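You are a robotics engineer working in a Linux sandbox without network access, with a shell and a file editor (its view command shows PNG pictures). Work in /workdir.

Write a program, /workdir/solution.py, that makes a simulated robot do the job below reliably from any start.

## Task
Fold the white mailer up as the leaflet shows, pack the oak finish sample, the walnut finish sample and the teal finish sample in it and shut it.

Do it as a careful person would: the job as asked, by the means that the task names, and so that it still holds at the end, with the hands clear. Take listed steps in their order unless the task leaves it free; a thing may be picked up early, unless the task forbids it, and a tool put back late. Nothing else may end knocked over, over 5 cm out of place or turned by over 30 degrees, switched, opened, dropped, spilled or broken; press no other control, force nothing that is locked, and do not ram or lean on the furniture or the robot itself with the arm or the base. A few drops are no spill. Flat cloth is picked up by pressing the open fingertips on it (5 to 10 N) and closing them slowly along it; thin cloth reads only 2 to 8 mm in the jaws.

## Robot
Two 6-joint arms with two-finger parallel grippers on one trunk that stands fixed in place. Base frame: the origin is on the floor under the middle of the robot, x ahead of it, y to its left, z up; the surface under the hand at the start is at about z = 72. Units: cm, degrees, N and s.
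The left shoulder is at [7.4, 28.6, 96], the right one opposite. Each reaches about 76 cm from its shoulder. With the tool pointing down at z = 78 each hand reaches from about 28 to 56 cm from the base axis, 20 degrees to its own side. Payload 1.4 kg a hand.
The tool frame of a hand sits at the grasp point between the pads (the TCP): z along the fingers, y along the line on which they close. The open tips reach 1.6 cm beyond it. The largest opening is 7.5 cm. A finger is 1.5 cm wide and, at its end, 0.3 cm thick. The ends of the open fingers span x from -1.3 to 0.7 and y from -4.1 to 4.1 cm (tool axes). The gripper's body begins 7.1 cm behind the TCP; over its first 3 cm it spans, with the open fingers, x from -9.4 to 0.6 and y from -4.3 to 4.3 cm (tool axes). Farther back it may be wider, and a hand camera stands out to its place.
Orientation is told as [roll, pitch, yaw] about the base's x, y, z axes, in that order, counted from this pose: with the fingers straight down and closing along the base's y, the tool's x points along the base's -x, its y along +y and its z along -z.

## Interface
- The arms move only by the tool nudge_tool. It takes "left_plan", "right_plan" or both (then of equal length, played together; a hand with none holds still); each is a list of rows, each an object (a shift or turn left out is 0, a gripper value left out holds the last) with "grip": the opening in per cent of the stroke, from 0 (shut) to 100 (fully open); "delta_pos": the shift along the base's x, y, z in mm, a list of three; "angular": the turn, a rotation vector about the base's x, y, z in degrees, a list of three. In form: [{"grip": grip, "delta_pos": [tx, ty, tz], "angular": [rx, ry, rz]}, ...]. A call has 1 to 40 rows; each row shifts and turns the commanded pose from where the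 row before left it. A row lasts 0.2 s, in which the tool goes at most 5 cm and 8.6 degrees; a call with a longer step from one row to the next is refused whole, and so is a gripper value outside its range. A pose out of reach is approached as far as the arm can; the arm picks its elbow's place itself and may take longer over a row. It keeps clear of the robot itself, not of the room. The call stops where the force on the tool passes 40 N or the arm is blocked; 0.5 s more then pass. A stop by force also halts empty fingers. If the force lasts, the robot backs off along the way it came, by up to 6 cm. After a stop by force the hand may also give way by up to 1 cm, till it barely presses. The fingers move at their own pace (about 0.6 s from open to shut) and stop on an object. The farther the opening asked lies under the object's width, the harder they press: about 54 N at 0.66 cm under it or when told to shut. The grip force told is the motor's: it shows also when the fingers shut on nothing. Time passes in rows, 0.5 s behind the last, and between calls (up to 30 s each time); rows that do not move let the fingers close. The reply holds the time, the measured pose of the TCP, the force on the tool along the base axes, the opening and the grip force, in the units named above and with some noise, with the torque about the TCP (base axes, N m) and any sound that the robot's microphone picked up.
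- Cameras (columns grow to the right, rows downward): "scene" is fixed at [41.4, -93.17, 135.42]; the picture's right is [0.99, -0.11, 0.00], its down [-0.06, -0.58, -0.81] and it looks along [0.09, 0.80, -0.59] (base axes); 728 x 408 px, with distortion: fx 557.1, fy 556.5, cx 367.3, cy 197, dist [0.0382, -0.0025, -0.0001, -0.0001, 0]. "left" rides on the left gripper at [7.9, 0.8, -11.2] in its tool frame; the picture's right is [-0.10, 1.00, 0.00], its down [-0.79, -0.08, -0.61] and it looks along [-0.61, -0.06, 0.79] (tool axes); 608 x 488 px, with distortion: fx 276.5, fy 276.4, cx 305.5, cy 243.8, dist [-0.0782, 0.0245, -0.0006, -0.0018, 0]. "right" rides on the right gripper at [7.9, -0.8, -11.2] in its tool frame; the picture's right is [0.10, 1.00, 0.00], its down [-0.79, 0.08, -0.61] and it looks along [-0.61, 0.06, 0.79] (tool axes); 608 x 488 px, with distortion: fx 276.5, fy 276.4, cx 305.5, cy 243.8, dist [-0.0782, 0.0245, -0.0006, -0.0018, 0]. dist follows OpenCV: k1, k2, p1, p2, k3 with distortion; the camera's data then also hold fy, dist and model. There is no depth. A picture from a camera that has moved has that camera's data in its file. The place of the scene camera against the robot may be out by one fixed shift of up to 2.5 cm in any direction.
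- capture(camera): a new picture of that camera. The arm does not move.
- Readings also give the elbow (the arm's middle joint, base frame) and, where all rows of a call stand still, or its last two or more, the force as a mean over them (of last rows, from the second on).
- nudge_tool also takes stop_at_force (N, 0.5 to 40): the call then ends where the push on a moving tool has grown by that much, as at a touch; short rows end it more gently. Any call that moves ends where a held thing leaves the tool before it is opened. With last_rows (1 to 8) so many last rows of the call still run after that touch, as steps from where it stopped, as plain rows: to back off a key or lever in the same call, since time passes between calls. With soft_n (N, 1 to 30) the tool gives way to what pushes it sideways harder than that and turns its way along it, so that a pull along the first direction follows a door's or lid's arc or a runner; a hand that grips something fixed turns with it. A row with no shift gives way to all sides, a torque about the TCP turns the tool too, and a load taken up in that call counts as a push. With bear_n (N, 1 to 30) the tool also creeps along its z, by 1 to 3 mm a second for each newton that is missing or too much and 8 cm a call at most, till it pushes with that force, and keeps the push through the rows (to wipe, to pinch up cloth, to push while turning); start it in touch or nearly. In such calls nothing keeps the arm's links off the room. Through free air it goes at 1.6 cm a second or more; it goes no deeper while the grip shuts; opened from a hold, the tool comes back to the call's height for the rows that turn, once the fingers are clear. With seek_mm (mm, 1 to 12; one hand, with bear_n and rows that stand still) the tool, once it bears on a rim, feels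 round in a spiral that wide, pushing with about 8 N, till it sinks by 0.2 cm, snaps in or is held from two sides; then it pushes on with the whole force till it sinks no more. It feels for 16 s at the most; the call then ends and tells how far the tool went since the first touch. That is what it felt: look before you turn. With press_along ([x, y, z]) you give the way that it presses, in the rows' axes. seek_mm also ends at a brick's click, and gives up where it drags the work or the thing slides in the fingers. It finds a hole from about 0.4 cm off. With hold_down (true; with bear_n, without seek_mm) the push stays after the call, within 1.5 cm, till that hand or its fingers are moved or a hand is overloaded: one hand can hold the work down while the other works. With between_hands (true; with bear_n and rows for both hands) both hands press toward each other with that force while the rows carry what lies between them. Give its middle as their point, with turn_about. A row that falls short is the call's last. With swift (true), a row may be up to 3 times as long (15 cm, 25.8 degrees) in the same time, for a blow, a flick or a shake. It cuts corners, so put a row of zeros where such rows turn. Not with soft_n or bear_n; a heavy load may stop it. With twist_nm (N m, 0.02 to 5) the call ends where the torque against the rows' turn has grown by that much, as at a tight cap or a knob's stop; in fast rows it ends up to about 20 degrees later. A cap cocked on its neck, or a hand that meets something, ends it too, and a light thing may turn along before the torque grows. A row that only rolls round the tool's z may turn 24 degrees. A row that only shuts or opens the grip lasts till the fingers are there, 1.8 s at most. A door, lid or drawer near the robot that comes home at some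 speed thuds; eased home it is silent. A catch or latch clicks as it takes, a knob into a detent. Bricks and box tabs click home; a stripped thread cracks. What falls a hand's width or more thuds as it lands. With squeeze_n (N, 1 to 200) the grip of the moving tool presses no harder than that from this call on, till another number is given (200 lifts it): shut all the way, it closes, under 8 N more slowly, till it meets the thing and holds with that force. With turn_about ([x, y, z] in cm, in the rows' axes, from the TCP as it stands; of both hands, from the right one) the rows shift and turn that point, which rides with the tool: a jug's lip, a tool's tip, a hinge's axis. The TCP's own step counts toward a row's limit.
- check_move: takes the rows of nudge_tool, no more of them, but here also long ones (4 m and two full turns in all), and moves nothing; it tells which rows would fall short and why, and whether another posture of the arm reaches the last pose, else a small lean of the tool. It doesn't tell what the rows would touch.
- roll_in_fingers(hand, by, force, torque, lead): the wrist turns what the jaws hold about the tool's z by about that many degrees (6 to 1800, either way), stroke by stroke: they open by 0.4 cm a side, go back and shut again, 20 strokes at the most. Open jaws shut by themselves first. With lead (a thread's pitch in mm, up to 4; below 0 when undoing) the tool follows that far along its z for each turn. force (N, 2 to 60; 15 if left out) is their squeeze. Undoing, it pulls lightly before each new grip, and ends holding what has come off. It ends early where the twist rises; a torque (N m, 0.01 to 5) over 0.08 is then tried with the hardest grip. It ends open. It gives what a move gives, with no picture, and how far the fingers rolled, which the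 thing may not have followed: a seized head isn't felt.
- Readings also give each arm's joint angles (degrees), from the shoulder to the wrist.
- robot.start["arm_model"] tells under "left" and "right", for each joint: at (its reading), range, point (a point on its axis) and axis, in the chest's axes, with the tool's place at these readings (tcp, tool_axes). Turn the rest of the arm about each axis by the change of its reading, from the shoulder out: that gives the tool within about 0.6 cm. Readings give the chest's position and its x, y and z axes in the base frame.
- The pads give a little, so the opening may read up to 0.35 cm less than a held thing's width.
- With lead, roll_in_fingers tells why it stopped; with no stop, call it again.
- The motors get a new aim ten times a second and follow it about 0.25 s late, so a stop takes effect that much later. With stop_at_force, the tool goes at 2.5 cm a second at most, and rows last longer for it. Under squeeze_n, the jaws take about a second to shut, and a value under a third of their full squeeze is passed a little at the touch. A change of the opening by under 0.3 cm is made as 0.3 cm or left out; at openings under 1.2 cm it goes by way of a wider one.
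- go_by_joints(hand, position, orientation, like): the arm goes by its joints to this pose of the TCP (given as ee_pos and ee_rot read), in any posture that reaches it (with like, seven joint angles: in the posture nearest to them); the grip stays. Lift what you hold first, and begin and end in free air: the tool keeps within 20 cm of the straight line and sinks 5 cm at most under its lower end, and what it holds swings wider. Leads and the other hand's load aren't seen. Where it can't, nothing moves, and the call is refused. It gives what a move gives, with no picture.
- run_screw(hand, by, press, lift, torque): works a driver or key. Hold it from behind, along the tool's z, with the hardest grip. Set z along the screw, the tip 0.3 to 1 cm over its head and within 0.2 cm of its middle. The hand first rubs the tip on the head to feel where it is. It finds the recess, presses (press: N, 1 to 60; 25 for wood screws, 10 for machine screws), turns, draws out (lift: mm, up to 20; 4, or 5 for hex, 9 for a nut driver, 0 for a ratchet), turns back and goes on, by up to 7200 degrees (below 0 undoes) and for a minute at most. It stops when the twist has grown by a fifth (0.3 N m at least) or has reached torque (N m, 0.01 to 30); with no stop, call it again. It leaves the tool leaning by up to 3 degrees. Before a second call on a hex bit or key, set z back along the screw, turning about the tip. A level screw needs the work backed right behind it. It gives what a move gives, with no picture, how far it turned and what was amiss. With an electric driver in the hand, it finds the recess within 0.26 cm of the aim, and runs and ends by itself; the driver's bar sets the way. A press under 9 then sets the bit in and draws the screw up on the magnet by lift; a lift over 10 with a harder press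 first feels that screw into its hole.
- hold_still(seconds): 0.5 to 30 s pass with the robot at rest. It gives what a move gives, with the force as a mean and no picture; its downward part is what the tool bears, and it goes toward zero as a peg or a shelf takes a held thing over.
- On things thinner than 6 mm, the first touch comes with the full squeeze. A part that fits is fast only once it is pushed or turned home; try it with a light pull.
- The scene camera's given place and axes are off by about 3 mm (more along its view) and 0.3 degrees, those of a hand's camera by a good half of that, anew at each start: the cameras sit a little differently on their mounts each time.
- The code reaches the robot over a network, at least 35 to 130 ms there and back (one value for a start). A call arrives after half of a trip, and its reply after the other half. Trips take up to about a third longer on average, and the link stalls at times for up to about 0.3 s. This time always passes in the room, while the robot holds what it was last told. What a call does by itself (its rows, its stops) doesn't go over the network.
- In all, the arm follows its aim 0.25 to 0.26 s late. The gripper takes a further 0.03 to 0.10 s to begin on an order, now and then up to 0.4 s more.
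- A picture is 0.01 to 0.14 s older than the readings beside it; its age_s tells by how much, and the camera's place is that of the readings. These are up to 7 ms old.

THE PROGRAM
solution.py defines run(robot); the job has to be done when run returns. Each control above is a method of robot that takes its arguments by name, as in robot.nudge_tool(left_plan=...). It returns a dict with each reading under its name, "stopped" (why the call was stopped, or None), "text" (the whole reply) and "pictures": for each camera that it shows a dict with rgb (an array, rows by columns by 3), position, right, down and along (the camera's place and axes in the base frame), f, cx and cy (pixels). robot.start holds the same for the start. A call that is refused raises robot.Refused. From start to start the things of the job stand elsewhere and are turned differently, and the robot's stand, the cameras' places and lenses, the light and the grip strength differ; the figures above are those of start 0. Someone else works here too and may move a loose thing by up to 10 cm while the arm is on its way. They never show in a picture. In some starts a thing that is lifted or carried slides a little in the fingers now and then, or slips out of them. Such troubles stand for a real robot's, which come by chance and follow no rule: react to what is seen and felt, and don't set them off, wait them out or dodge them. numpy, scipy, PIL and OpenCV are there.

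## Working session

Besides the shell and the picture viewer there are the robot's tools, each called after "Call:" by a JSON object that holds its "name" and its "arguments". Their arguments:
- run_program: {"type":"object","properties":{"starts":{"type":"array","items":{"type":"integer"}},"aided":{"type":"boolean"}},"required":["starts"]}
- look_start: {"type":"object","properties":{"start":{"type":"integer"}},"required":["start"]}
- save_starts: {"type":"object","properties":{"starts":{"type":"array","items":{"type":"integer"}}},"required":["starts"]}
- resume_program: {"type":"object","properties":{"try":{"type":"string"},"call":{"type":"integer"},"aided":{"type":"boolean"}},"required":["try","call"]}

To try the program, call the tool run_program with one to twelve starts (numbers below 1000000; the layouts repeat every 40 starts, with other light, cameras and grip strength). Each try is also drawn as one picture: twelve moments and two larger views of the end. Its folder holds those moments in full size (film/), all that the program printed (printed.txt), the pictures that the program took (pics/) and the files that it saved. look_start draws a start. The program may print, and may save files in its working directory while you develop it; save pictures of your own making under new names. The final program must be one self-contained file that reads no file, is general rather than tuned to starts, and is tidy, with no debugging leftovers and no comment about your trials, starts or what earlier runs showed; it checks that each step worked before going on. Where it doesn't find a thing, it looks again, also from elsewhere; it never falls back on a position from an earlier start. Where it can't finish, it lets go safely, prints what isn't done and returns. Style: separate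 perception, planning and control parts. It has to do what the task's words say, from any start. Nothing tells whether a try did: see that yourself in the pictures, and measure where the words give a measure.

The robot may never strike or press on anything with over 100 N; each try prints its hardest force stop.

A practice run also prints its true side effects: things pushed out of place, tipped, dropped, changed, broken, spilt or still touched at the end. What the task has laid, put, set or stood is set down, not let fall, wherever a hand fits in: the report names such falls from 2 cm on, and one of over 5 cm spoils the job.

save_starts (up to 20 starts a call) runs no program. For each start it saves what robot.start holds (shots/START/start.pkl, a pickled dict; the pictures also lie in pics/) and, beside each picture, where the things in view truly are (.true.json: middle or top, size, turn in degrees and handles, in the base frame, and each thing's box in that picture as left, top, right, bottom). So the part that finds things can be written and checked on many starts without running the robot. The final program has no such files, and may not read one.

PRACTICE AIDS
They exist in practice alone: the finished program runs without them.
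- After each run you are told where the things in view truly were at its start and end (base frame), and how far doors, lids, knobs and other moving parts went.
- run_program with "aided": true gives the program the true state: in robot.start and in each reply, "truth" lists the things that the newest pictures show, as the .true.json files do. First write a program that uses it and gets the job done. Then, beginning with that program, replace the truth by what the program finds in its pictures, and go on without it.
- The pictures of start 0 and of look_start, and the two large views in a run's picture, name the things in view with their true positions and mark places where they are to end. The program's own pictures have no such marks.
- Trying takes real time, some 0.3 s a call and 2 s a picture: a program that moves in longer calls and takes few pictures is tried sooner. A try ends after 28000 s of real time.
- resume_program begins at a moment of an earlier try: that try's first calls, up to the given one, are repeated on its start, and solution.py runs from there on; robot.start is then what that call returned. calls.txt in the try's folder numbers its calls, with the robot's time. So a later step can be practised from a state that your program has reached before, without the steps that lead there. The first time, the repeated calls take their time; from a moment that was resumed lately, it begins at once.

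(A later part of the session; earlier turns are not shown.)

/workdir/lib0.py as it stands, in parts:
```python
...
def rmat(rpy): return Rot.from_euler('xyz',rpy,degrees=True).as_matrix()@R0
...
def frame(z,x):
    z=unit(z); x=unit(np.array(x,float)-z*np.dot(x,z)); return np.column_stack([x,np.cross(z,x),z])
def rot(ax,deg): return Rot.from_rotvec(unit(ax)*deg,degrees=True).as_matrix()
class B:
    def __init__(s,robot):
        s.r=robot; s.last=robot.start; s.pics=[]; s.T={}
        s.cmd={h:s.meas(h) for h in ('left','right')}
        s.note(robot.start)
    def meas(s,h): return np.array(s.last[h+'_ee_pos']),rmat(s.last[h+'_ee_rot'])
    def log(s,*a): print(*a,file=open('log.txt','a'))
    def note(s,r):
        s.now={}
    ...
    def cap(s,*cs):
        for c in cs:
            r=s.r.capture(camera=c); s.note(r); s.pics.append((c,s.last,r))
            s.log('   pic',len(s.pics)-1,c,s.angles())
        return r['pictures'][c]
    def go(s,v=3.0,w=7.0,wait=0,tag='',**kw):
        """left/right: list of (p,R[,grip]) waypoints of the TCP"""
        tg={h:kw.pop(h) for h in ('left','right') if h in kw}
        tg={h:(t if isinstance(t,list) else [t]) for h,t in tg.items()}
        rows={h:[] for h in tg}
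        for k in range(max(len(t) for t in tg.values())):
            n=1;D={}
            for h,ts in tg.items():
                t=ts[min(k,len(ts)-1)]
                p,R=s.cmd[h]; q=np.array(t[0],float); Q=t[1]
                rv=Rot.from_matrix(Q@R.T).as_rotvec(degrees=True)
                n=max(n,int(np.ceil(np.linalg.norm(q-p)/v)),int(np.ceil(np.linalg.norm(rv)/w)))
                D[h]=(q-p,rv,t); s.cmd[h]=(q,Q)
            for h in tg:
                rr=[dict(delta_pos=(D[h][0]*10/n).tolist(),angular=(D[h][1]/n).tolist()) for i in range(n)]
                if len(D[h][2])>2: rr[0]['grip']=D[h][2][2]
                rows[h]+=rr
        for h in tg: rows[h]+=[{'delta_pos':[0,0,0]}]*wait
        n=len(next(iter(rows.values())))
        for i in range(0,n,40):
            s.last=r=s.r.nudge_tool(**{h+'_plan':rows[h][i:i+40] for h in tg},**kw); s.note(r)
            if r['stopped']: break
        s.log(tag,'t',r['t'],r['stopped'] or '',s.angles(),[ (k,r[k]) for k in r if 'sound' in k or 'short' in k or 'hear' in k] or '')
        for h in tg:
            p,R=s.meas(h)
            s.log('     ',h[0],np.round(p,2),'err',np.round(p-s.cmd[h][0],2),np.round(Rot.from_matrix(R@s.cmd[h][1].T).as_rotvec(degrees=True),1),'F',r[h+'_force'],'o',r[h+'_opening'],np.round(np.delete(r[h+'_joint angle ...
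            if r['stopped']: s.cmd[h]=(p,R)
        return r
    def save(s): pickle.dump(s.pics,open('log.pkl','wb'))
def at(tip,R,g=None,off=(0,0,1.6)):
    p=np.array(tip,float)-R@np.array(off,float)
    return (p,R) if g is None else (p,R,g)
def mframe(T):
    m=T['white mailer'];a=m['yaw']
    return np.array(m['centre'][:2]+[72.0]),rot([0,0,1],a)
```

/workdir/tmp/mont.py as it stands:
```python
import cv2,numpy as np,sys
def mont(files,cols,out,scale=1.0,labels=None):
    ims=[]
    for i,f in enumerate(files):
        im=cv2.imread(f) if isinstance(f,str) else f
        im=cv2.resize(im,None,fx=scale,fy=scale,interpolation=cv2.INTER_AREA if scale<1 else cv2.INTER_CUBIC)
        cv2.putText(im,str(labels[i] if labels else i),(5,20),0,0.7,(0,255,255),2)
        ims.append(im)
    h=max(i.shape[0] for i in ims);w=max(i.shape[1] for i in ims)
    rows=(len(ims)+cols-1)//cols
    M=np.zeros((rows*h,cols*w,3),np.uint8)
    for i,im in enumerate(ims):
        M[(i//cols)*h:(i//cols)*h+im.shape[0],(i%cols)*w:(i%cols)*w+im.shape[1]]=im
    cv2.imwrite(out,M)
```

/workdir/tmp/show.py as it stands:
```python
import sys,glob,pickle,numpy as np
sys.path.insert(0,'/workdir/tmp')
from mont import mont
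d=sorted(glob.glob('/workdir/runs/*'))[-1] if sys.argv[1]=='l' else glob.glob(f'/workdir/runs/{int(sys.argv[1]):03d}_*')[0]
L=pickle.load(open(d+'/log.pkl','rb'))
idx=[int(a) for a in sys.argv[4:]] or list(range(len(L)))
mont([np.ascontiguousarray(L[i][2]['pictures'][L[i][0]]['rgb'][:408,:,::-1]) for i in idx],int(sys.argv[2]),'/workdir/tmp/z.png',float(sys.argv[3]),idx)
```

Call:
{"name": "run_program", "arguments": {"starts": [12], "aided": true}}

```text
start 12: the program ran to its end; ended at 78 s after 56 calls; force stops 0; side effects: none; picture: runs/009_start12/film.png
truly, at the start (base frame, cm): white mailer middle [43.7, 15.6, 72.1], turned -92.0 degrees; oak finish sample middle [38.0, -17.5, 74.2], turned -83.0 degrees; white mailer inside top [44.1, 15.6, 72.3], turned -92.0 degrees; walnut finish sample middle [46.9, -16.5, 74.2], turned -83.0 degrees; teal finish sample middle [55.8, -15.5, 74.2], turned -83.0 degrees; white mailer front wall middle [34.8, 16.0, 72.1], turned to 0.0 degrees (shut 90.0, open 0.0); white mailer right front ear middle [34.4, 4.0, 72.1], turned to -0.0 degrees (shut 90.0, open 0.0); white mailer right outer wall middle [43.1, 2.5, 72.1], turned to -0.0 degrees (shut 90.0, open 0.0); white mailer right wall top middle [43.0, -1.0, 72.1], turned to 0.0 degrees (shut 90.0, open 0.0); white mailer left front ear middle [35.4, 28.0, 72.1], turned to -0.0 degrees (shut 90.0, open 0.0); white mailer right inner wall middle [42.9, -4.6, 72.1], turned to 0.0 degrees (shut 90.0, open 0.0); sample board middle [46.9, -16.5, 72.7], turned -83.0 degrees; white mailer back wall middle [52.6, 15.3, 72.1], turned to -0.0 degrees (shut 90.0, open 0.0); white mailer right back ear middle [51.9, 3.3, 72.1], turned to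 0.0 degrees (shut 90.0, open 0.0); white mailer left outer wall middle [44.2, 28.7, 72.1], turned to -0.0 degrees (shut 90.0, open 0.0); white mailer left wall top middle [44.4, 32.3, 72.1], turned to 0.0 degrees (shut 90.0, open 0.0)
truly, at the end (base frame, cm): white mailer middle [43.7, 15.6, 72.1], turned -92.0 degrees; oak finish sample middle [38.0, -17.5, 74.2], turned -83.0 degrees; white mailer inside top [44.1, 15.6, 72.3], turned -92.0 degrees; walnut finish sample middle [46.9, -16.5, 74.2], turned -83.0 degrees; teal finish sample middle [55.8, -15.5, 74.2], turned -83.0 degrees; white mailer right wall top middle [43.0, -1.0, 72.1], turned to 0.0 degrees (shut 90.0, open 0.0); white mailer right inner wall middle [42.9, -4.6, 72.1], turned to 0.0 degrees (shut 90.0, open 0.0); white mailer right outer wall middle [43.1, 2.5, 72.1], turned to -0.0 degrees (shut 90.0, open 0.0); white mailer right front ear middle [34.4, 4.0, 72.1], turned to -0.0 degrees (shut 90.0, open 0.0); white mailer front wall middle [34.8, 16.0, 72.1], turned to 0.0 degrees (shut 90.0, open 0.0); white mailer right back ear middle [51.9, 3.3, 72.1], turned to 0.0 degrees (shut 90.0, open 0.0); white mailer left front ear middle [35.4, 28.0, 72.1], turned to -0.0 degrees (shut 90.0, open 0.0); sample board middle [46.9, -16.5, 72.7], turned -83.0 degrees; white mailer back wall middle [52.6, 15.3, 72.1], turned to -0.0 degrees (shut 90.0, open 0.0); white mailer right lid wing middle [60.9, 3.8, 72.1], turned to 0.0 degrees (shut 90.0, open 0.0); white mailer left outer wall middle [44.2, 28.7, 72.1], turned to -0.0 degrees (shut 90.0, open 0.0)
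truly, parts that move: white mailer front wall turns from 90 (shut) to 0 (open) degrees: 0 at the start, 0 to 0 on the way, 0 at the end; white mailer right front ear turns from 90 (shut) to 0 (open) degrees: -0 at the start, -0 to -0 on the way, -0 at the end; white mailer right outer wall turns from 90 (shut) to 0 (open) degrees: -0 at the start, -0 to -0 on the way, -0 at the end; white mailer right wall top turns from 90 (shut) to 0 (open) degrees: 0 at the start, 0 to 0 on the way, 0 at the end; white mailer left front ear turns from 90 (shut) to 0 (open) degrees: -0 at the start, -0 to -0 on the way, -0 at the end; white mailer right inner wall turns from 90 (shut) to 0 (open) degrees: 0 at the start, 0 to 0 on the way, 0 at the end; white mailer back wall turns from 90 (shut) to 0 (open) degrees: -0 at the start, -0 to -0 on the way, -0 at the end; white mailer right back ear turns from 90 (shut) to 0 (open) degrees: 0 at the start, 0 to 0 on the way, 0 at the end
```

```bash
cd /workdir; cat $(ls -d runs/* | tail -1)/log.txt | grep -v '^ t' | cut -c1-100; python3 tmp/show.py l 4 0.7 1 2 3 4 11 12 17 18
```

```text
   pic 0 scene M[43.7, 15.6, 72.1],-92.0,t0 
      l [30.68 14.83 90.7 ] err [ 1.06 -4.26  5.11] [-2.7  3.2 46.1] F [-0.4, 0.8, 0.0] o 0.0 [ 35  
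      r [38.06 -0.44 91.86] err [ -9.12 -14.77   8.36] [ -9.9  -5.7 -45.4] F [2.7, 1.5, 0.5] o 0.0 [
hold t 4.6  M[43.7, 15.6, 72.1],-92.0,t0  
      r [38.31 -0.37 77.29] err [ -8.87 -14.7    8.79] [ -9.8  -5.8 -45.2] F [-1.2, -1.6, 0.5] o 0.0
      l [30.59 14.68 82.01] err [ 0.97 -4.41  5.42] [-3.2  2.9 46.1] F [0.2, 0.1, 0.9] o 0.0 [ 35  2
down t 7.6  M[43.7, 15.6, 72.1],-92.0,t0  
      l [31.16 14.65 78.88] err [ 1.04 -4.43  5.39] [-3.1  2.9 45.9] F [-0.1, -0.1, 0.7] o 0.0 [ 35 
push t 9.2  M[43.7, 15.6, 72.1],-92.0,t0  
      l [32.7  14.56 78.8 ] err [-0.59 -4.41  5.29] [-3.1  2.8 45.9] F [-0.4, 0.1, -0.3] o 0.0 [ 33 
   pic 1 left M[43.7, 15.6, 72.1],-92.0,t0 
up20 t 10.0  M[43.7, 15.6, 72.1],-92.0,t0  
      l [32.7  14.56 78.8 ] err [-0.98 -4.39  3.  ] [-3.1  2.8 45.9] F [-0.3, -0.2, 0.3] o 0.0 [ 33 
up40 t 10.8  M[43.7, 15.6, 72.1],-92.0,t0  
      l [32.7  14.56 78.8 ] err [-2.11 -4.35  1.05] [-3.1  2.8 45.9] F [-0.5, -0.2, 0.2] o 0.0 [ 33 
up60 t 11.6  M[43.7, 15.6, 72.1],-92.0,t0  
      l [32.7  14.56 78.8 ] err [-3.83 -4.29 -0.4 ] [-3.1  2.8 45.9] F [-1.0, 0.4, -1.2] o 0.0 [ 33 
   pic 2 left M[43.7, 15.6, 72.1],-92.0,t0 
   pic 3 right M[43.7, 15.6, 72.1],-92.0,t0 
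back t 13.0  M[43.7, 15.6, 72.1],-92.0,t0  
      l [24.83 14.99 80.96] err [-3.79 -4.14 -0.63] [-2.7  3.3 45.9] F [0.8, -0.1, -0.7] o 0.0 [ 41 
   pic 4 left M[43.7, 15.6, 72.1],-92.0,t0 
      l [25.34 15.11 77.95] err [-4.76 -3.97  3.72] [-16.1   7.9  43.1] F [-0.1, 0.3, 0.3] o 0.0 [ 4
fold45 t 16.0  M[43.7, 15.6, 72.1],-92.0,t0  
      l [28.97 14.94 80.43] err [-4.94 -4.    3.46] [-15.7   7.7  43.1] F [0.5, -0.2, 0.1] o 0.0 [ 4
   pic 5 left M[43.7, 15.6, 72.1],-92.0,t0 
rel t 17.5  M[43.7, 15.6, 72.1],-92.0,t0  
      l [24.2  15.07 78.36] err [-4.9  -4.04  3.43] [-16.2   7.8  43. ] F [1.1, -0.2, 0.7] o 0.0 [ 4
21.0
   pic 6 left M[43.7, 15.6, 72.1],-92.0,t0 
      l [25.14 14.67 78.04] err [-4.96 -4.41  3.81] [-16.7   7.5  42.9] F [0.1, 0.3, 0.5] o 0.0 [ 48
fold60 t 24.3  M[43.7, 15.6, 72.1],-92.0,t0  
      l [29.84 14.9  81.46] err [-5.1  -4.01  3.7 ] [-16.1   7.6  43. ] F [0.6, 0.2, 0.8] o 0.0 [ 41
   pic 7 left M[43.7, 15.6, 72.1],-92.0,t0 
rel t 25.9  M[43.7, 15.6, 72.1],-92.0,t0  
      l [24.22 14.99 78.75] err [-4.88 -4.12  3.82] [-16.3   7.9  42.9] F [-0.2, -0.8, -0.7] o 0.0 [
29.5
   pic 8 left M[43.7, 15.6, 72.1],-92.0,t0 
      l [25.03 14.82 78.13] err [-5.07 -4.26  3.9 ] [-16.7   7.5  42.9] F [-0.4, -0.9, 0.6] o 0.0 [ 
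fold75 t 33.0  M[43.7, 15.6, 72.1],-92.0,t0  
      l [31.14 14.7  82.21] err [-5.01 -4.17  3.95] [-16.5   7.3  42.9] F [-0.4, 0.9, 0.2] o 0.0 [ 3
   pic 9 left M[43.7, 15.6, 72.1],-92.0,t0 
rel t 34.8  M[43.7, 15.6, 72.1],-92.0,t0  
      l [24.11 15.19 78.75] err [-4.99 -3.92  3.82] [-16.2   7.9  43. ] F [1.4, -0.3, -0.4] o 0.0 [ 
38.4
   pic 10 left M[43.7, 15.6, 72.1],-92.0,t0 
      l [25.16 14.8  78.17] err [-4.94 -4.28  3.94] [-16.7   7.5  42.9] F [-0.5, 0.5, 0.8] o 0.0 [ 4
fold90 t 42.0  M[43.7, 15.6, 72.1],-92.0,t0  
      l [32.31 14.8  82.32] err [-5.13 -4.02  3.89] [-16.5   7.3  42.9] F [-0.4, -0.7, -0.9] o 0.0 [
   pic 11 left M[43.7, 15.6, 72.1],-92.0,t0 
rel t 44.1  M[43.7, 15.6, 72.1],-92.0,t0  
      l [24.12 15.07 78.68] err [-4.98 -4.04  3.75] [-16.4   7.8  43. ] F [1.6, -0.7, 0.1] o 0.0 [ 4
47.7
   pic 12 left M[43.7, 15.6, 72.1],-92.0,t0 
      l [25.26 14.99 78.11] err [-4.84 -4.09  3.88] [-16.7   7.4  42.9] F [-0.6, 0.8, -0.1] o 0.0 [ 
fold105 t 51.5  M[43.7, 15.6, 72.1],-92.0,t0  
      l [33.53 14.72 82.06] err [-5.21 -4.06  3.8 ] [-16.5   7.3  42.9] F [-0.1, -0.5, 0.0] o 0.0 [ 
   pic 13 left M[43.7, 15.6, 72.1],-92.0,t0 
rel t 53.8  M[43.7, 15.6, 72.1],-92.0,t0  
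      l [24.09 14.98 78.76] err [-5.01 -4.13  3.83] [-16.3   7.8  43. ] F [0.3, -0.3, -1.3] o 0.0 [ 
57.3
   pic 14 left M[43.7, 15.6, 72.1],-92.0,t0 
      l [25.18 14.82 78.07] err [-4.92 -4.26  3.84] [-16.7   7.4  42.9] F [0.1, 0.0, 1.2] o 0.0 [ 48
fold120 t 61.4  M[43.7, 15.6, 72.1],-92.0,t0  
      l [34.93 14.49 81.41] err [-5.01 -4.24  3.65] [-16.3   7.4  43. ] F [-0.2, -0.2, 0.2] o 0.0 [ 
   pic 15 left M[43.7, 15.6, 72.1],-92.0,t0 
rel t 63.8  M[43.7, 15.6, 72.1],-92.0,t0  
      l [23.88 15.03 78.6 ] err [-5.22 -4.08  3.67] [-16.3   7.8  43. ] F [1.2, -1.0, -0.7] o 0.0 [ 
67.4
   pic 16 left M[43.7, 15.6, 72.1],-92.0,t0 
      l [25.06 14.9  78.12] err [-5.04 -4.18  3.89] [-16.7   7.4  42.9] F [-0.2, 0.4, 1.6] o 0.0 [ 4
fold135 t 71.6  M[43.7, 15.6, 72.1],-92.0,t0  
      l [35.92 14.56 80.8 ] err [-5.06 -4.14  3.83] [-16.3   7.5  43. ] F [-0.8, 0.3, -0.3] o 0.0 [ 
   pic 17 left M[43.7, 15.6, 72.1],-92.0,t0 
rel t 74.4  M[43.7, 15.6, 72.1],-92.0,t0  
      l [23.87 14.87 78.69] err [-5.23 -4.24  3.76] [-16.3   7.8  43. ] F [-0.2, -1.1, -0.6] o 0.0 [
78.0
   pic 18 left M[43.7, 15.6, 72.1],-92.0,t0 
```

View /workdir/tmp/z.png

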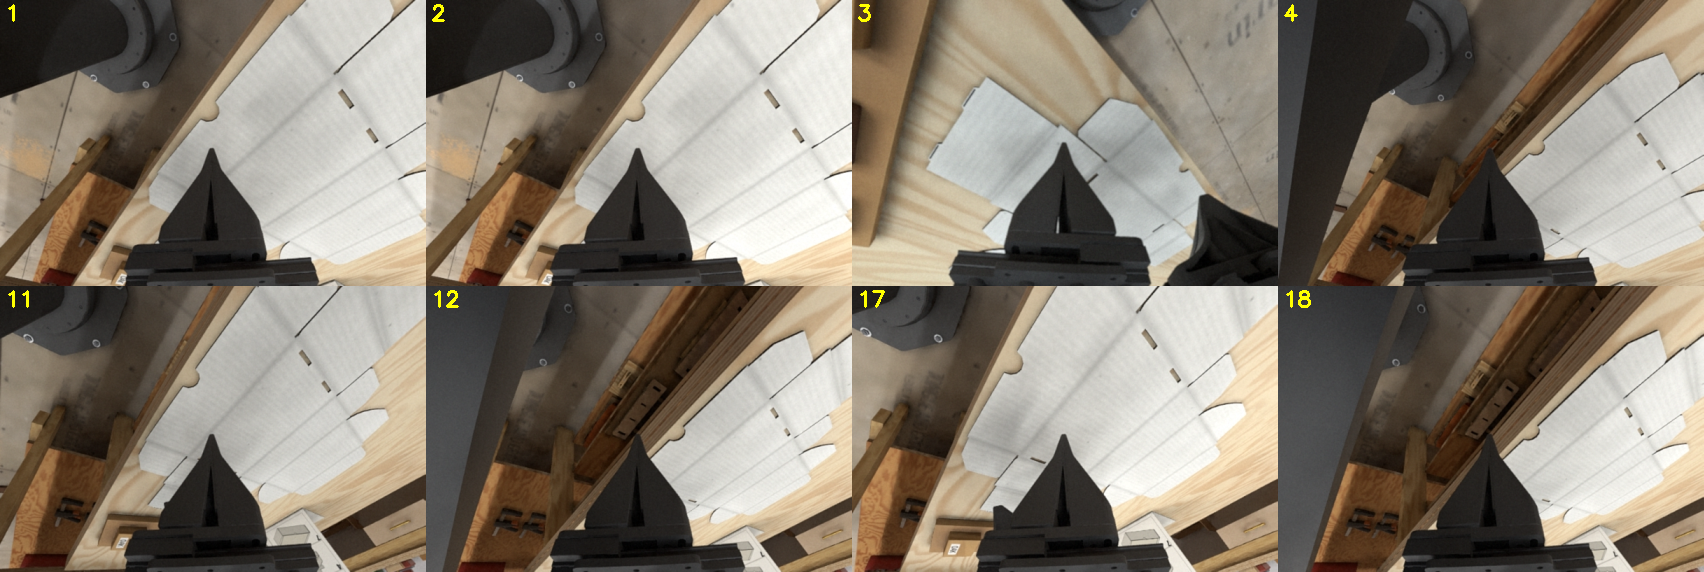

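```bash
cd /workdir; python3 - <<'E'
s=open('lib0.py').read()
s=s.replace("[ (k,r[k]) for k in r if 'sound' in k or 'short' in k or 'hear' in k] or '')","extra(r))")
s=s.replace("if r['stopped']: s.cmd[h]=(p,R)","if r['stopped'] or 'short' in r['text']: s.cmd[h]=(p,R)")
s=s.replace("class B:","""def extra(r):
    return ' | '.join(l for l in r['text'].split('\\n') if not l.startswith(('t:','left_','right_','chest','left joints allow','right joints allow')))
class B:""")
open('lib0.py','w').write(s)
E
cat > e1.py <<'E'
def run(robot):
    b=B(robot); c,M=mframe(b.T)
    W=lambda u,v,z: c+M@np.array([u,v,z])
    b.cap('scene')
    def chk(**tg):
        kw={}
        for h,ts in tg.items():
            p,R=b.cmd[h]; rows=[]
            for q,Q in ts:
                rows.append(dict(delta_pos=((np.array(q)-p)*10).tolist(),angular=Rot.from_matrix(Q@R.T).as_rotvec(degrees=True).tolist())); p,R=np.array(q),Q
            kw[h+'_plan']=rows
        t0=time.time(); r=robot.check_move(**kw); b.log(round(time.time()-t0,2),r['text'])
    for a,r in [(0,0),(0,20),(0,40),(60,0),(90,0)]:
        L=([40,5,80],rmat([-r,0,-a]));b.log(a,r)
        chk(left=[([35,15,90],L[1]),L,L],right=[([35,-25,90],rmat([r,0,a])),([40,-25,80],rmat([r,0,a])),([40,5,80],rmat([r,0,a]))])
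    Rh=M@frame([-0.3,0,-1],[0,-1,0])
    Rl=M@frame([0.1,0,-1],[0,-1,0])
    b.go(left=at(W(-25,0,12),Rl,0))
    b.go(right=[at(W(3,0,10),Rh,0),at(W(3,0,1),Rh),at(W(3,0,-5),Rh)],v=2,tag='hold')
    def chain(t):
        t=np.radians(t); return np.array([-9.83-6.5*np.cos(t)-.68*np.cos(2*t)-6.4*np.cos(3*t),6.5*np.sin(t)+.68*np.sin(2*t)+6.4*np.sin(3*t)])
    def arc(t):
        u,z=chain(t); a=np.radians(min(2*t,50)); return at(W(u+1.8*np.cos(a),0,z-1.8*np.sin(a)),Rl)
    for top in (15,25,35):
        u0=-23.4
        b.go(left=[at(W(-25,0,3),Rl),at(W(-25,0,-0.1),Rl)],v=1.5,wait=2,tag='down')
        b.go(left=at(W(u0+1.8,0,-0.1),Rl),v=0.5,wait=2,tag='push')
        b.go(left=[arc(t) for t in range(5,top+1,5)],tag=f'up{top}')
        b.cap('left')
        b.go(left=at(W(-27,0,12),Rl),tag='back')
        robot.hold_still(seconds=3);b.cap('left')
    b.save()
E
cat lib0.py e1.py > solution.py
```

```text
(no output)
```

Call:
{"name": "run_program", "arguments": {"starts": [21], "aided": true}}

```text
start 21: the program ran to its end; ended at 46 s after 29 calls; force stops 0; side effects: sample mailer is still touched; picture: runs/010_start21/film.png
truly, at the start (base frame, cm): white mailer middle [40.7, 5.3, 72.1], turned -67.0 degrees; oak finish sample middle [36.9, -24.5, 74.2], turned -94.0 degrees; white mailer inside top [41.0, 5.5, 72.3], turned -67.0 degrees; walnut finish sample middle [45.8, -25.0, 74.2], turned -94.0 degrees; teal finish sample middle [54.8, -25.6, 74.2], turned -94.0 degrees; white mailer front wall middle [32.5, 1.8, 72.1], turned to 0.0 degrees (shut 90.0, open 0.0); white mailer left front ear middle [27.9, 12.9, 72.1], turned to -0.0 degrees (shut 90.0, open 0.0); sample board middle [45.8, -25.0, 72.7], turned -94.0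 degrees; white mailer right front ear middle [37.3, -9.2, 72.1], turned to -0.0 degrees (shut 90.0, open 0.0); white mailer left outer wall middle [35.5, 17.3, 72.1], turned to -0.0 degrees (shut 90.0, open 0.0); white mailer right inner wall middle [48.6, -13.3, 72.1], turned to 0.0 degrees (shut 90.0, open 0.0); white mailer left wall top middle [34.1, 20.6, 72.1], turned to 0.0 degrees (shut 90.0, open 0.0); white mailer right wall top middle [47.2, -10.0, 72.1], turned to 0.0 degrees (shut 90.0, open 0.0); white mailer right outer wall middle [45.8, -6.7, 72.1], turned to -0.0 degrees (shut 90.0, open 0.0); white mailer left inner wall middle [32.7, 23.9, 72.1], turned to 0.0 degrees (shut 90.0, open 0.0); white mailer back wall middle [48.9, 8.8, 72.1], turned to -0.0 degrees (shut 90.0, open 0.0)
truly, at the end (base frame, cm): white mailer middle [40.7, 5.3, 72.1], turned -67.0 degrees; white mailer inside top [41.1, 5.5, 72.3], turned -67.0 degrees; teal finish sample middle [54.8, -25.6, 74.2], turned -94.0 degrees; white mailer right outer wall middle [45.9, -6.7, 72.2], turned to 0.0 degrees (shut 90.0, open 0.0); white mailer back wall middle [48.9, 8.8, 72.1], turned to 0.0 degrees (shut 90.0, open 0.0); white mailer front wall middle [32.5, 1.8, 72.2], turned to 0.0 degrees (shut 90.0, open 0.0); white mailer right back ear middle [53.5, -2.2, 72.2], turned to 0.0 degrees (shut 90.0, open 0.0); white mailer right front ear middle [37.4, -9.2, 72.2], turned to 0.0 degrees (shut 90.0, open 0.0); white mailer left inner wall middle [33.3, 22.6, 76.6], turned to 5.4 degrees (shut 90.0, open 0.0); white mailer right wall top middle [47.3, -10.0, 72.2], turned to -0.0 degrees (shut 90.0, open 0.0); white mailer left wall top middle [34.2, 20.4, 74.1], turned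 to 25.8 degrees (shut 90.0, open 0.0); white mailer right inner wall middle [48.7, -13.2, 72.2], turned to -0.0 degrees (shut 90.0, open 0.0); white mailer left outer wall middle [35.6, 17.3, 73.0], turned to 15.3 degrees (shut 90.0, open 0.0); white mailer lid middle [56.9, 12.3, 72.1], turned to -0.0 degrees (shut 90.0, open 0.0); white mailer left back ear middle [44.0, 19.8, 72.2], turned to 0.0 degrees (shut 90.0, open 0.0); white mailer left front ear middle [27.9, 12.9, 72.2], turned to 0.0 degrees (shut 90.0, open 0.0)
truly, parts that move: white mailer front wall turns from 90 (shut) to 0 (open) degrees: 0 at the start, 0 to 0 on the way, 0 at the end; white mailer left front ear turns from 90 (shut) to 0 (open) degrees: -0 at the start, -0 to -0 on the way, 0 at the end; white mailer right front ear turns from 90 (shut) to 0 (open) degrees: -0 at the start, -0 to -0 on the way, 0 at the end; white mailer left outer wall turns from 90 (shut) to 0 (open) degrees: -0 at the start, -0 to 42.2 on the way, 15.3 at the end; white mailer right inner wall turns from 90 (shut) to 0 (open) degrees: 0 at the start, 0 to 0 on the way, -0 at the end; white mailer left wall top turns from 90 (shut) to 0 (open) degrees: 0 at the start, -0.3 to 57.7 on the way, 25.8 at the end; white mailer right wall top turns from 90 (shut) to 0 (open) degrees: 0 at the start, 0 to 0 on the way, -0 at the end; white mailer right outer wall turns from 90 (shut) to 0 (open) degrees: -0 at the start, -0 to -0 on the way, 0 at the end
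```

```bash
cd /workdir; cat $(ls -d runs/* | tail -1)/log.txt | sed 's/M\[40.7, 5.3, 72.1\],-67.0,t0//'| cut -c1-330; python3 tmp/show.py l 3 0.7 1 2 3 4 5 6
```

```text
   pic 0 scene  
0 0
0.24 right hand would fall short: row 3 (row 3: the arm would meet the other arm; short by 14.1 cm and 0.0 degrees; no clear posture reaches the last pose from here; it does with the tool turned by [11.0, 11.0, 0.0] degrees about the base axes)
0 20
0.18 right hand would fall short: row 3 (row 3: the arm would meet the other arm; short by 2.6 cm and 0.0 degrees; no clear posture reaches the last pose from here; it does with the tool turned by [0.0, 14.0, 5.0] degrees about the base axes)
0 40
0.18 every row is in reach
60 0
0.22 right hand would fall short: row 3 (row 3: the arm would meet the other arm; short by 21.8 cm and 0.0 degrees; no clear posture reaches the last pose from here)
90 0
0.26 right hand would fall short: row 3 (row 3: the arm would meet the other arm; short by 23.4 cm and 0.0 degrees; no clear posture reaches the last pose from here)
 t 3.5    
      l [30.81 28.42 85.51] err [-0.06 -0.04 -0.08] [ 0.2 -0.2  0. ] F [-0.3, 0.3, 0.9] o 0.0 [ -3   9 125  44  85  20]
hold t 8.7    
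      r [42.24  2.25 73.66] err [0.19 0.13 5.13] [ 0.6  1.4 -0.6] F [-1.5, -4.9, 16.2] o 0.0 [35 72 48 57 72 13]
down t 11.6    
      l [31.07 28.59 73.58] err [0.2  0.13 0.09] [ 0.2 -0.2 -0.1] F [-1.1, 0.1, 1.8] o 0.0 [ -4  29 133  16  85  19]
push t 14.0    
      l [31.6  26.95 73.65] err [-0.6   1.62  0.16] [ 3.8  1.1 -0.4] F [-3.0, 6.0, 4.6] o 0.0 [  2  30 130  18  88  24]
up15 t 15.3   low=1 
      l [32.91 23.76 79.1 ] err [-0.04  0.21 -0.14] [ 1.1  0.2 -0.6] F [0.0, 0.5, 0.5] o 0.0 [  6  22 125  30  86  29]
   pic 1 left  low=1
back t 16.8   low=1 
      l [30.1  30.27 85.51] err [ 0.01 -0.03 -0.08] [ 0.2  0.2 -0.1] F [0.5, -0.1, -1.3] o 0.0 [ -7   8 126  45  85  16]
   pic 2 left  low=1
down t 23.6   low=1 
      l [30.9  28.47 73.68] err [0.03 0.01 0.19] [ 0.1 -0.2 -0.1] F [-0.2, 0.2, 0.0] o 0.0 [ -3  29 133  16  85  20]
push t 26.1   low=1 
      l [31.4  26.93 73.61] err [-0.8   1.6   0.12] [ 3.6  1.3 -0.4] F [-1.7, 5.4, 4.3] o 0.0 [  2  30 130  18  88  24]
up25 t 27.7   liw=19 low=9 lwt=54 
      l [33.55 21.85 81.43] err [-0.58  1.07 -0.23] [ 3.   0.7 -0.4] F [0.1, 1.5, 0.9] o 0.0 [ 10  21 120  37  88  33]
   pic 3 left  liw=19 low=9 lwt=54
back t 29.3   liw=4 lwt=22 
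      l [30.   30.49 85.68] err [-0.09  0.19  0.09] [ 0.3 -0.1 -0.1] F [0.8, -1.0, -0.7] o 0.0 [ -8   8 126  45  85  15]
   pic 4 left  liw=4 lwt=22
down t 36.1   liw=4 lwt=22 
      l [30.86 28.51 73.6 ] err [-0.01  0.05  0.11] [ 0.  -0.1 -0.2] F [-1.1, 0.4, 4.2] o 0.0 [ -4  29 133  16  85  19]
push t 38.5   liw=4 lwt=22 
      l [31.43 26.97 73.62] err [-0.77  1.64  0.13] [3.3 1.3 0.4] F [-1.8, 5.7, 3.2] o 0.0 [  1  30 130  18  88  25]
up35 t 40.6   liw=16 low=42 lwt=58 
      l [35.6  17.57 82.85] err [-0.12  0.55  0.09] [ 1.1  0.2 -0.2] F [-0.5, 1.3, 0.7] o 0.0 [ 16  24 112  41  87  39]
   pic 5 left  liw=16 low=42 lwt=58
back t 42.3   liw=5 low=15 lwt=26 
      l [30.04 30.42 85.43] err [-0.05  0.12 -0.16] [ 0.3 -0.1  0. ] F [0.7, -0.5, 0.2] o 0.0 [ -7   8 126  44  85  16]
   pic 6 left  liw=5 low=15 lwt=26
```

View /workdir/tmp/z.png

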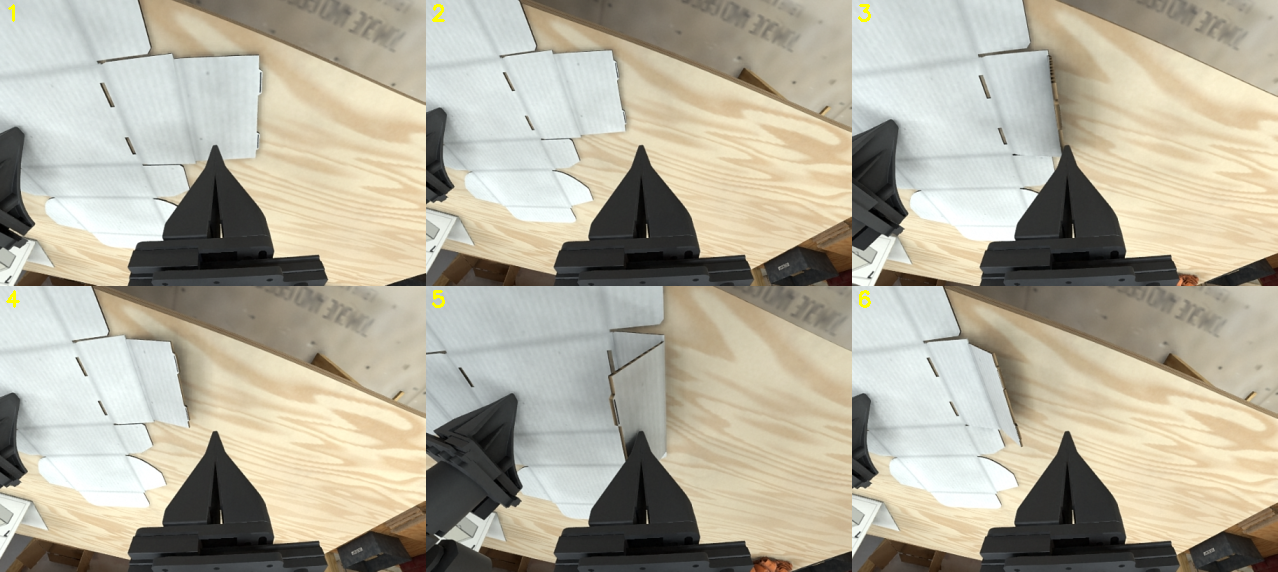

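```bash
cd /workdir
cat > e1.py <<'E'
def run(robot):
    b=B(robot); c,M=mframe(b.T)
    W=lambda u,v,z: c+M@np.array([u,v,z])
    b.cap('scene')
    Rh=M@frame([-0.5,0,-1],[0,-1,0])
    Rl=M@frame([0.1,0,-1],[0,-1,0])
    b.go(left=at(W(-25,0,12),Rl,0))
    b.go(right=[at(W(7,0,10),Rh,0),at(W(7,0,1),Rh),at(W(7,0,-4),Rh)],v=2,tag='hold')
    def chain(t):
        t=np.radians(t); return np.array([-9.83-6.5*np.cos(t)-.68*np.cos(2*t)-6.4*np.cos(3*t),6.5*np.sin(t)+.68*np.sin(2*t)+6.4*np.sin(3*t)])
    def arc(t):
        u,z=chain(t); a=np.radians(min(2*t,50)); return at(W(u+1.8*np.cos(a),0,z-1.8*np.sin(a)),Rl)
    for k in range(4):
        u0=-23.4
        b.go(left=[at(W(-25,0,3),Rl),at(W(-25,0,-0.1),Rl)],v=1.5,wait=2,tag='down')
        b.go(left=at(W(u0+1.8,0,-0.1),Rl),v=0.5,wait=2,tag='push')
        b.go(left=[arc(t) for t in range(5,36,5)],tag=f'up')
        b.go(left=at(W(-27,0,12),Rl),tag='back')
        b.cap('left')
        if b.T['white mailer left wall top']['now']>10: break
    Rl=M@frame([1.2,0,-1],[0,-1,0])
    def arc(a,r=5.2): return at(W(-9.83-r*np.cos(np.radians(a))-0.3,0,r*np.sin(np.radians(a))),Rl)
    b.go(left=[at(W(-27,0,8),Rl),at(W(-25,0,1),Rl),at(W(-18,0,1),Rl)],tag='under')
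    for a in (45,60,75,90,105,120,135,150):
        if a>110: Rl=M@frame([0.6,0,-1],[0,-1,0])
        b.go(left=[arc(x) for x in np.arange(15,a+1,15)],tag=f'fold{a}',wait=1)
        b.cap('left')
        b.go(left=[arc(x) for x in np.arange(a-15,14,-15)]+[at(W(-19,0,1.5),Rl)],tag='rel')
        b.cap('left')
        if a in (90,120):
            robot.hold_still(seconds=20); b.cap('left')
    b.save()
E
cat lib0.py e1.py > solution.py
```

```text
(no output)
```

Call:
{"name": "run_program", "arguments": {"starts": [21], "aided": true}}

```text
start 21: the program ran to its end; ended at 109 s after 50 calls; force stops 0; side effects: sample mailer is still touched; picture: runs/011_start21/film.png
truly, at the start (base frame, cm): white mailer middle [40.7, 5.3, 72.1], turned -67.0 degrees; oak finish sample middle [36.9, -24.5, 74.2], turned -94.0 degrees; white mailer inside top [41.0, 5.5, 72.3], turned -67.0 degrees; walnut finish sample middle [45.8, -25.0, 74.2], turned -94.0 degrees; teal finish sample middle [54.8, -25.6, 74.2], turned -94.0 degrees; white mailer front wall middle [32.5, 1.8, 72.1], turned to 0.0 degrees (shut 90.0, open 0.0); white mailer left front ear middle [27.9, 12.9, 72.1], turned to -0.0 degrees (shut 90.0, open 0.0); sample board middle [45.8, -25.0, 72.7], turned -94.0 degrees; white mailer right front ear middle [37.3, -9.2, 72.1], turned to -0.0 degrees (shut 90.0, open 0.0); white mailer left outer wall middle [35.5, 17.3, 72.1], turned to -0.0 degrees (shut 90.0, open 0.0); white mailer right inner wall middle [48.6, -13.3, 72.1], turned to 0.0 degrees (shut 90.0, open 0.0); white mailer left wall top middle [34.1, 20.6, 72.1], turned to 0.0 degrees (shut 90.0, open 0.0); white mailer right wall top middle [47.2, -10.0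, 72.1], turned to 0.0 degrees (shut 90.0, open 0.0); white mailer right outer wall middle [45.8, -6.7, 72.1], turned to -0.0 degrees (shut 90.0, open 0.0); white mailer left inner wall middle [32.7, 23.9, 72.1], turned to 0.0 degrees (shut 90.0, open 0.0); white mailer back wall middle [48.9, 8.8, 72.1], turned to -0.0 degrees (shut 90.0, open 0.0)
truly, at the end (base frame, cm): white mailer middle [40.6, 5.3, 72.1], turned -65.0 degrees; white mailer inside top [41.0, 5.5, 72.3], turned -65.0 degrees; walnut finish sample middle [45.8, -25.0, 74.2], turned -94.0 degrees; teal finish sample middle [54.8, -25.6, 74.2], turned -94.0 degrees; white mailer right outer wall middle [46.1, -6.6, 72.2], turned to 0.0 degrees (shut 90.0, open 0.0); white mailer right wall top middle [47.6, -9.9, 72.2], turned to -0.0 degrees (shut 90.0, open 0.0); white mailer left wall top middle [35.7, 16.0, 78.7], turned to 29.5 degrees (shut 90.0, open 0.0); white mailer left outer wall middle [36.1, 15.1, 75.3], turned to 72.2 degrees (shut 90.0, open 0.0); white mailer right back ear middle [53.6, -1.9, 72.2], turned to 0.0 degrees (shut 90.0, open 0.0); white mailer right front ear middle [37.7, -9.3, 72.2], turned to 0.0 degrees (shut 90.0, open 0.0); white mailer left inner wall middle [36.1, 15.0, 82.1], turned to 5.8 degrees (shut 90.0, open 0.0); white mailer right inner wall middle [49.1, -13.1, 72.2], turned to -0.0 degrees (shut 90.0, open 0.0); white mailer left back ear middle [43.6, 19.9, 72.2], turned to 0.0 degrees (shut 90.0, open 0.0); white mailer back wall middle [48.7, 9.0, 72.1], turned to -0.0 degrees (shut 90.0, open 0.0); white mailer left front ear middle [27.6, 12.5, 72.2], turned to 0.0 degrees (shut 90.0, open 0.0); white mailer front wall middle [32.6, 1.6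, 72.2], turned to 0.0 degrees (shut 90.0, open 0.0)
truly, parts that move: white mailer front wall turns from 90 (shut) to 0 (open) degrees: 0 at the start, 0 to 0 on the way, 0 at the end; white mailer left front ear turns from 90 (shut) to 0 (open) degrees: -0 at the start, -0 to -0 on the way, 0 at the end; white mailer right front ear turns from 90 (shut) to 0 (open) degrees: -0 at the start, -0 to -0 on the way, 0 at the end; white mailer left outer wall turns from 90 (shut) to 0 (open) degrees: -0 at the start, -0 to 140.6 on the way, 72.2 at the end; white mailer right inner wall turns from 90 (shut) to 0 (open) degrees: 0 at the start, 0 to 0 on the way, -0 at the end; white mailer left wall top turns from 90 (shut) to 0 (open) degrees: 0 at the start, 0 to 34 on the way, 29.5 at the end; white mailer right wall top turns from 90 (shut) to 0 (open) degrees: 0 at the start, 0 to 0 on the way, -0 at the end; white mailer right outer wall turns from 90 (shut) to 0 (open) degrees: -0 at the start, -0 to -0 on the way, 0 at the end
```

```bash
cd /workdir; cat $(ls -d runs/* | tail -1)/log.txt | sed 's/M\[40.7, 5.3, 72.1\],-67.0,t0//'| grep -v '^      l.*F \[.\?0' | cut -c1-200
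```

```text
   pic 0 scene  
 t 2.7    
hold t 7.8  M[40.7, 5.4, 72.1],-67.0,t0  
      r [43.98 -1.64 73.53] err [0.27 0.16 4.1 ] [ 1.4  1.6 -0.8] F [-0.8, -4.5, 12.6] o 0.0 [27 71 54 54 62  5]
down t 10.6  M[40.7, 5.4, 72.1],-67.0,t0  
push t 13.1  M[40.7, 5.4, 72.1],-67.0,t0  
      l [31.48 26.96 73.65] err [-0.72  1.63  0.16] [ 3.7  1.2 -0.2] F [-1.3, 4.3, 2.4] o 0.0 [  2  30 130  18  88  24]
up t 15.1  M[40.7, 5.3, 72.1],-66.0,t0 liw=1 lwt=1 
      l [36.01 17.19 82.94] err [0.29 0.17 0.18] [ 0.2 -0.5  0. ] F [-1.4, 0.4, 0.4] o 0.0 [ 16  24 112  41  86  39]
back t 16.7  M[40.7, 5.3, 72.1],-66.0,t0 liw=1 lwt=1 
   pic 1 left M[40.7, 5.3, 72.1],-66.0,t0 liw=1 lwt=1
down t 19.9  M[40.7, 5.3, 72.1],-66.0,t0 liw=1 lwt=1 
push t 22.4  M[40.7, 5.3, 72.1],-66.0,t0 liw=1 lwt=0 
up t 24.4  M[40.6, 5.2, 72.1],-65.0,t0 liw=3 low=1 lwt=29 
      l [35.4  17.35 82.96] err [-0.32  0.33  0.2 ] [ 1.  -0.  -0.1] F [-1.6, 0.8, -0.1] o 0.0 [ 16  23 112  41  86  39]
back t 26.0  M[40.6, 5.2, 72.1],-65.0,t0 liw=3 low=1 lwt=29 
      l [30.16 30.46 85.55] err [ 0.07  0.16 -0.04] [ 0.3 -0.2  0.1] F [1.5, 0.1, 0.2] o 0.0 [ -8   8 126  44  85  16]
   pic 2 left M[40.6, 5.2, 72.1],-65.0,t0 liw=3 low=1 lwt=29
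under t 29.4  M[40.6, 5.3, 72.1],-65.0,t0 liw=6 low=5 lwt=34 
fold45 t 30.8  M[40.6, 5.2, 72.1],-65.0,t0 liw=6 low=32 lwt=30 
   pic 3 left M[40.6, 5.2, 72.1],-65.0,t0 liw=6 low=32 lwt=30
rel t 32.4  M[40.6, 5.2, 72.1],-65.0,t0 liw=6 low=12 lwt=30 
   pic 4 left M[40.6, 5.2, 72.1],-65.0,t0 liw=6 low=12 lwt=30
fold60 t 34.4  M[40.6, 5.2, 72.2],-65.0,t0 liw=6 low=52 lwt=30 
   pic 5 left M[40.6, 5.2, 72.2],-65.0,t0 liw=6 low=52 lwt=30
rel t 36.2  M[40.6, 5.2, 72.1],-65.0,t0 liw=6 low=22 lwt=30 
   pic 6 left M[40.6, 5.2, 72.1],-65.0,t0 liw=6 low=22 lwt=30
fold75 t 38.4  M[40.6, 5.2, 72.1],-65.0,t0 liw=6 low=66 lwt=30 
   pic 7 left M[40.6, 5.2, 72.1],-65.0,t0 liw=6 low=66 lwt=30
rel t 40.3  M[40.6, 5.2, 72.1],-65.0,t0 liw=6 low=30 lwt=30 
   pic 8 left M[40.6, 5.2, 72.1],-65.0,t0 liw=6 low=30 lwt=30
fold90 t 42.7  M[40.6, 5.2, 72.1],-65.0,t0 liw=6 low=82 lwt=30 
   pic 9 left M[40.6, 5.2, 72.1],-65.0,t0 liw=6 low=82 lwt=30
rel t 44.9  M[40.6, 5.2, 72.1],-65.0,t0 liw=6 low=38 lwt=30 
   pic 10 left M[40.6, 5.2, 72.1],-65.0,t0 liw=6 low=38 lwt=30
   pic 11 left M[40.6, 5.3, 72.1],-65.0,t0 liw=6 low=38 lwt=30
fold105 t 68.2  M[40.6, 5.3, 72.1],-65.0,t0 liw=6 low=100 lwt=30 
      l [36.54 14.71 77.94] err [-0.25  0.19 -0.11] [0.3 0.7 0.2] F [-1.5, 2.1, -0.5] o 0.0 [  4  32 138 -18  47  38]
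   pic 12 left M[40.6, 5.3, 72.1],-65.0,t0 liw=6 low=100 lwt=30
rel t 70.6  M[40.6, 5.3, 72.1],-65.0,t0 liw=6 low=48 lwt=30 
   pic 13 left M[40.6, 5.3, 72.1],-65.0,t0 liw=6 low=48 lwt=30
fold120 t 73.6  M[40.6, 5.3, 72.1],-65.0,t0 liw=6 low=114 lwt=30 
   pic 14 left M[40.6, 5.3, 72.1],-65.0,t0 liw=6 low=114 lwt=30
rel t 76.1  M[40.6, 5.3, 72.1],-65.0,t0 liw=6 low=56 lwt=30 
      l [33.06 23.54 74.88] err [ 0.11 -0.01  0.01] [ 0.2  0.1 -0. ] F [1.2, -0.8, -0.5] o 0.0 [ -6  30 137   4  61  19]
   pic 15 left M[40.6, 5.3, 72.1],-65.0,t0 liw=6 low=56 lwt=30
   pic 16 left M[40.6, 5.3, 72.1],-65.0,t0 liw=6 low=56 lwt=30
fold135 t 99.8  M[40.6, 5.3, 72.1],-65.0,t0 liw=6 low=129 lwt=30 
   pic 17 left M[40.6, 5.3, 72.1],-65.0,t0 liw=6 low=129 lwt=30
rel t 102.6  M[40.6, 5.3, 72.1],-65.0,t0 liw=6 low=65 lwt=30 
   pic 18 left M[40.6, 5.3, 72.1],-65.0,t0 liw=6 low=65 lwt=30
fold150 t 105.8  M[40.6, 5.3, 72.1],-65.0,t0 liw=6 low=141 lwt=30 
      l [37.87 11.69 76.54] err [-0.31  0.45  0.57] [-0.   0.5  0.1] F [-2.6, 4.0, 4.5] o 0.0 [ 15  33 124   3  66  42]
   pic 19 left M[40.6, 5.3, 72.1],-65.0,t0 liw=6 low=141 lwt=30
rel t 108.8  M[40.6, 5.3, 72.1],-65.0,t0 liw=6 low=72 lwt=30 
   pic 20 left M[40.6, 5.3, 72.1],-65.0,t0 liw=6 low=72 lwt=30
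```

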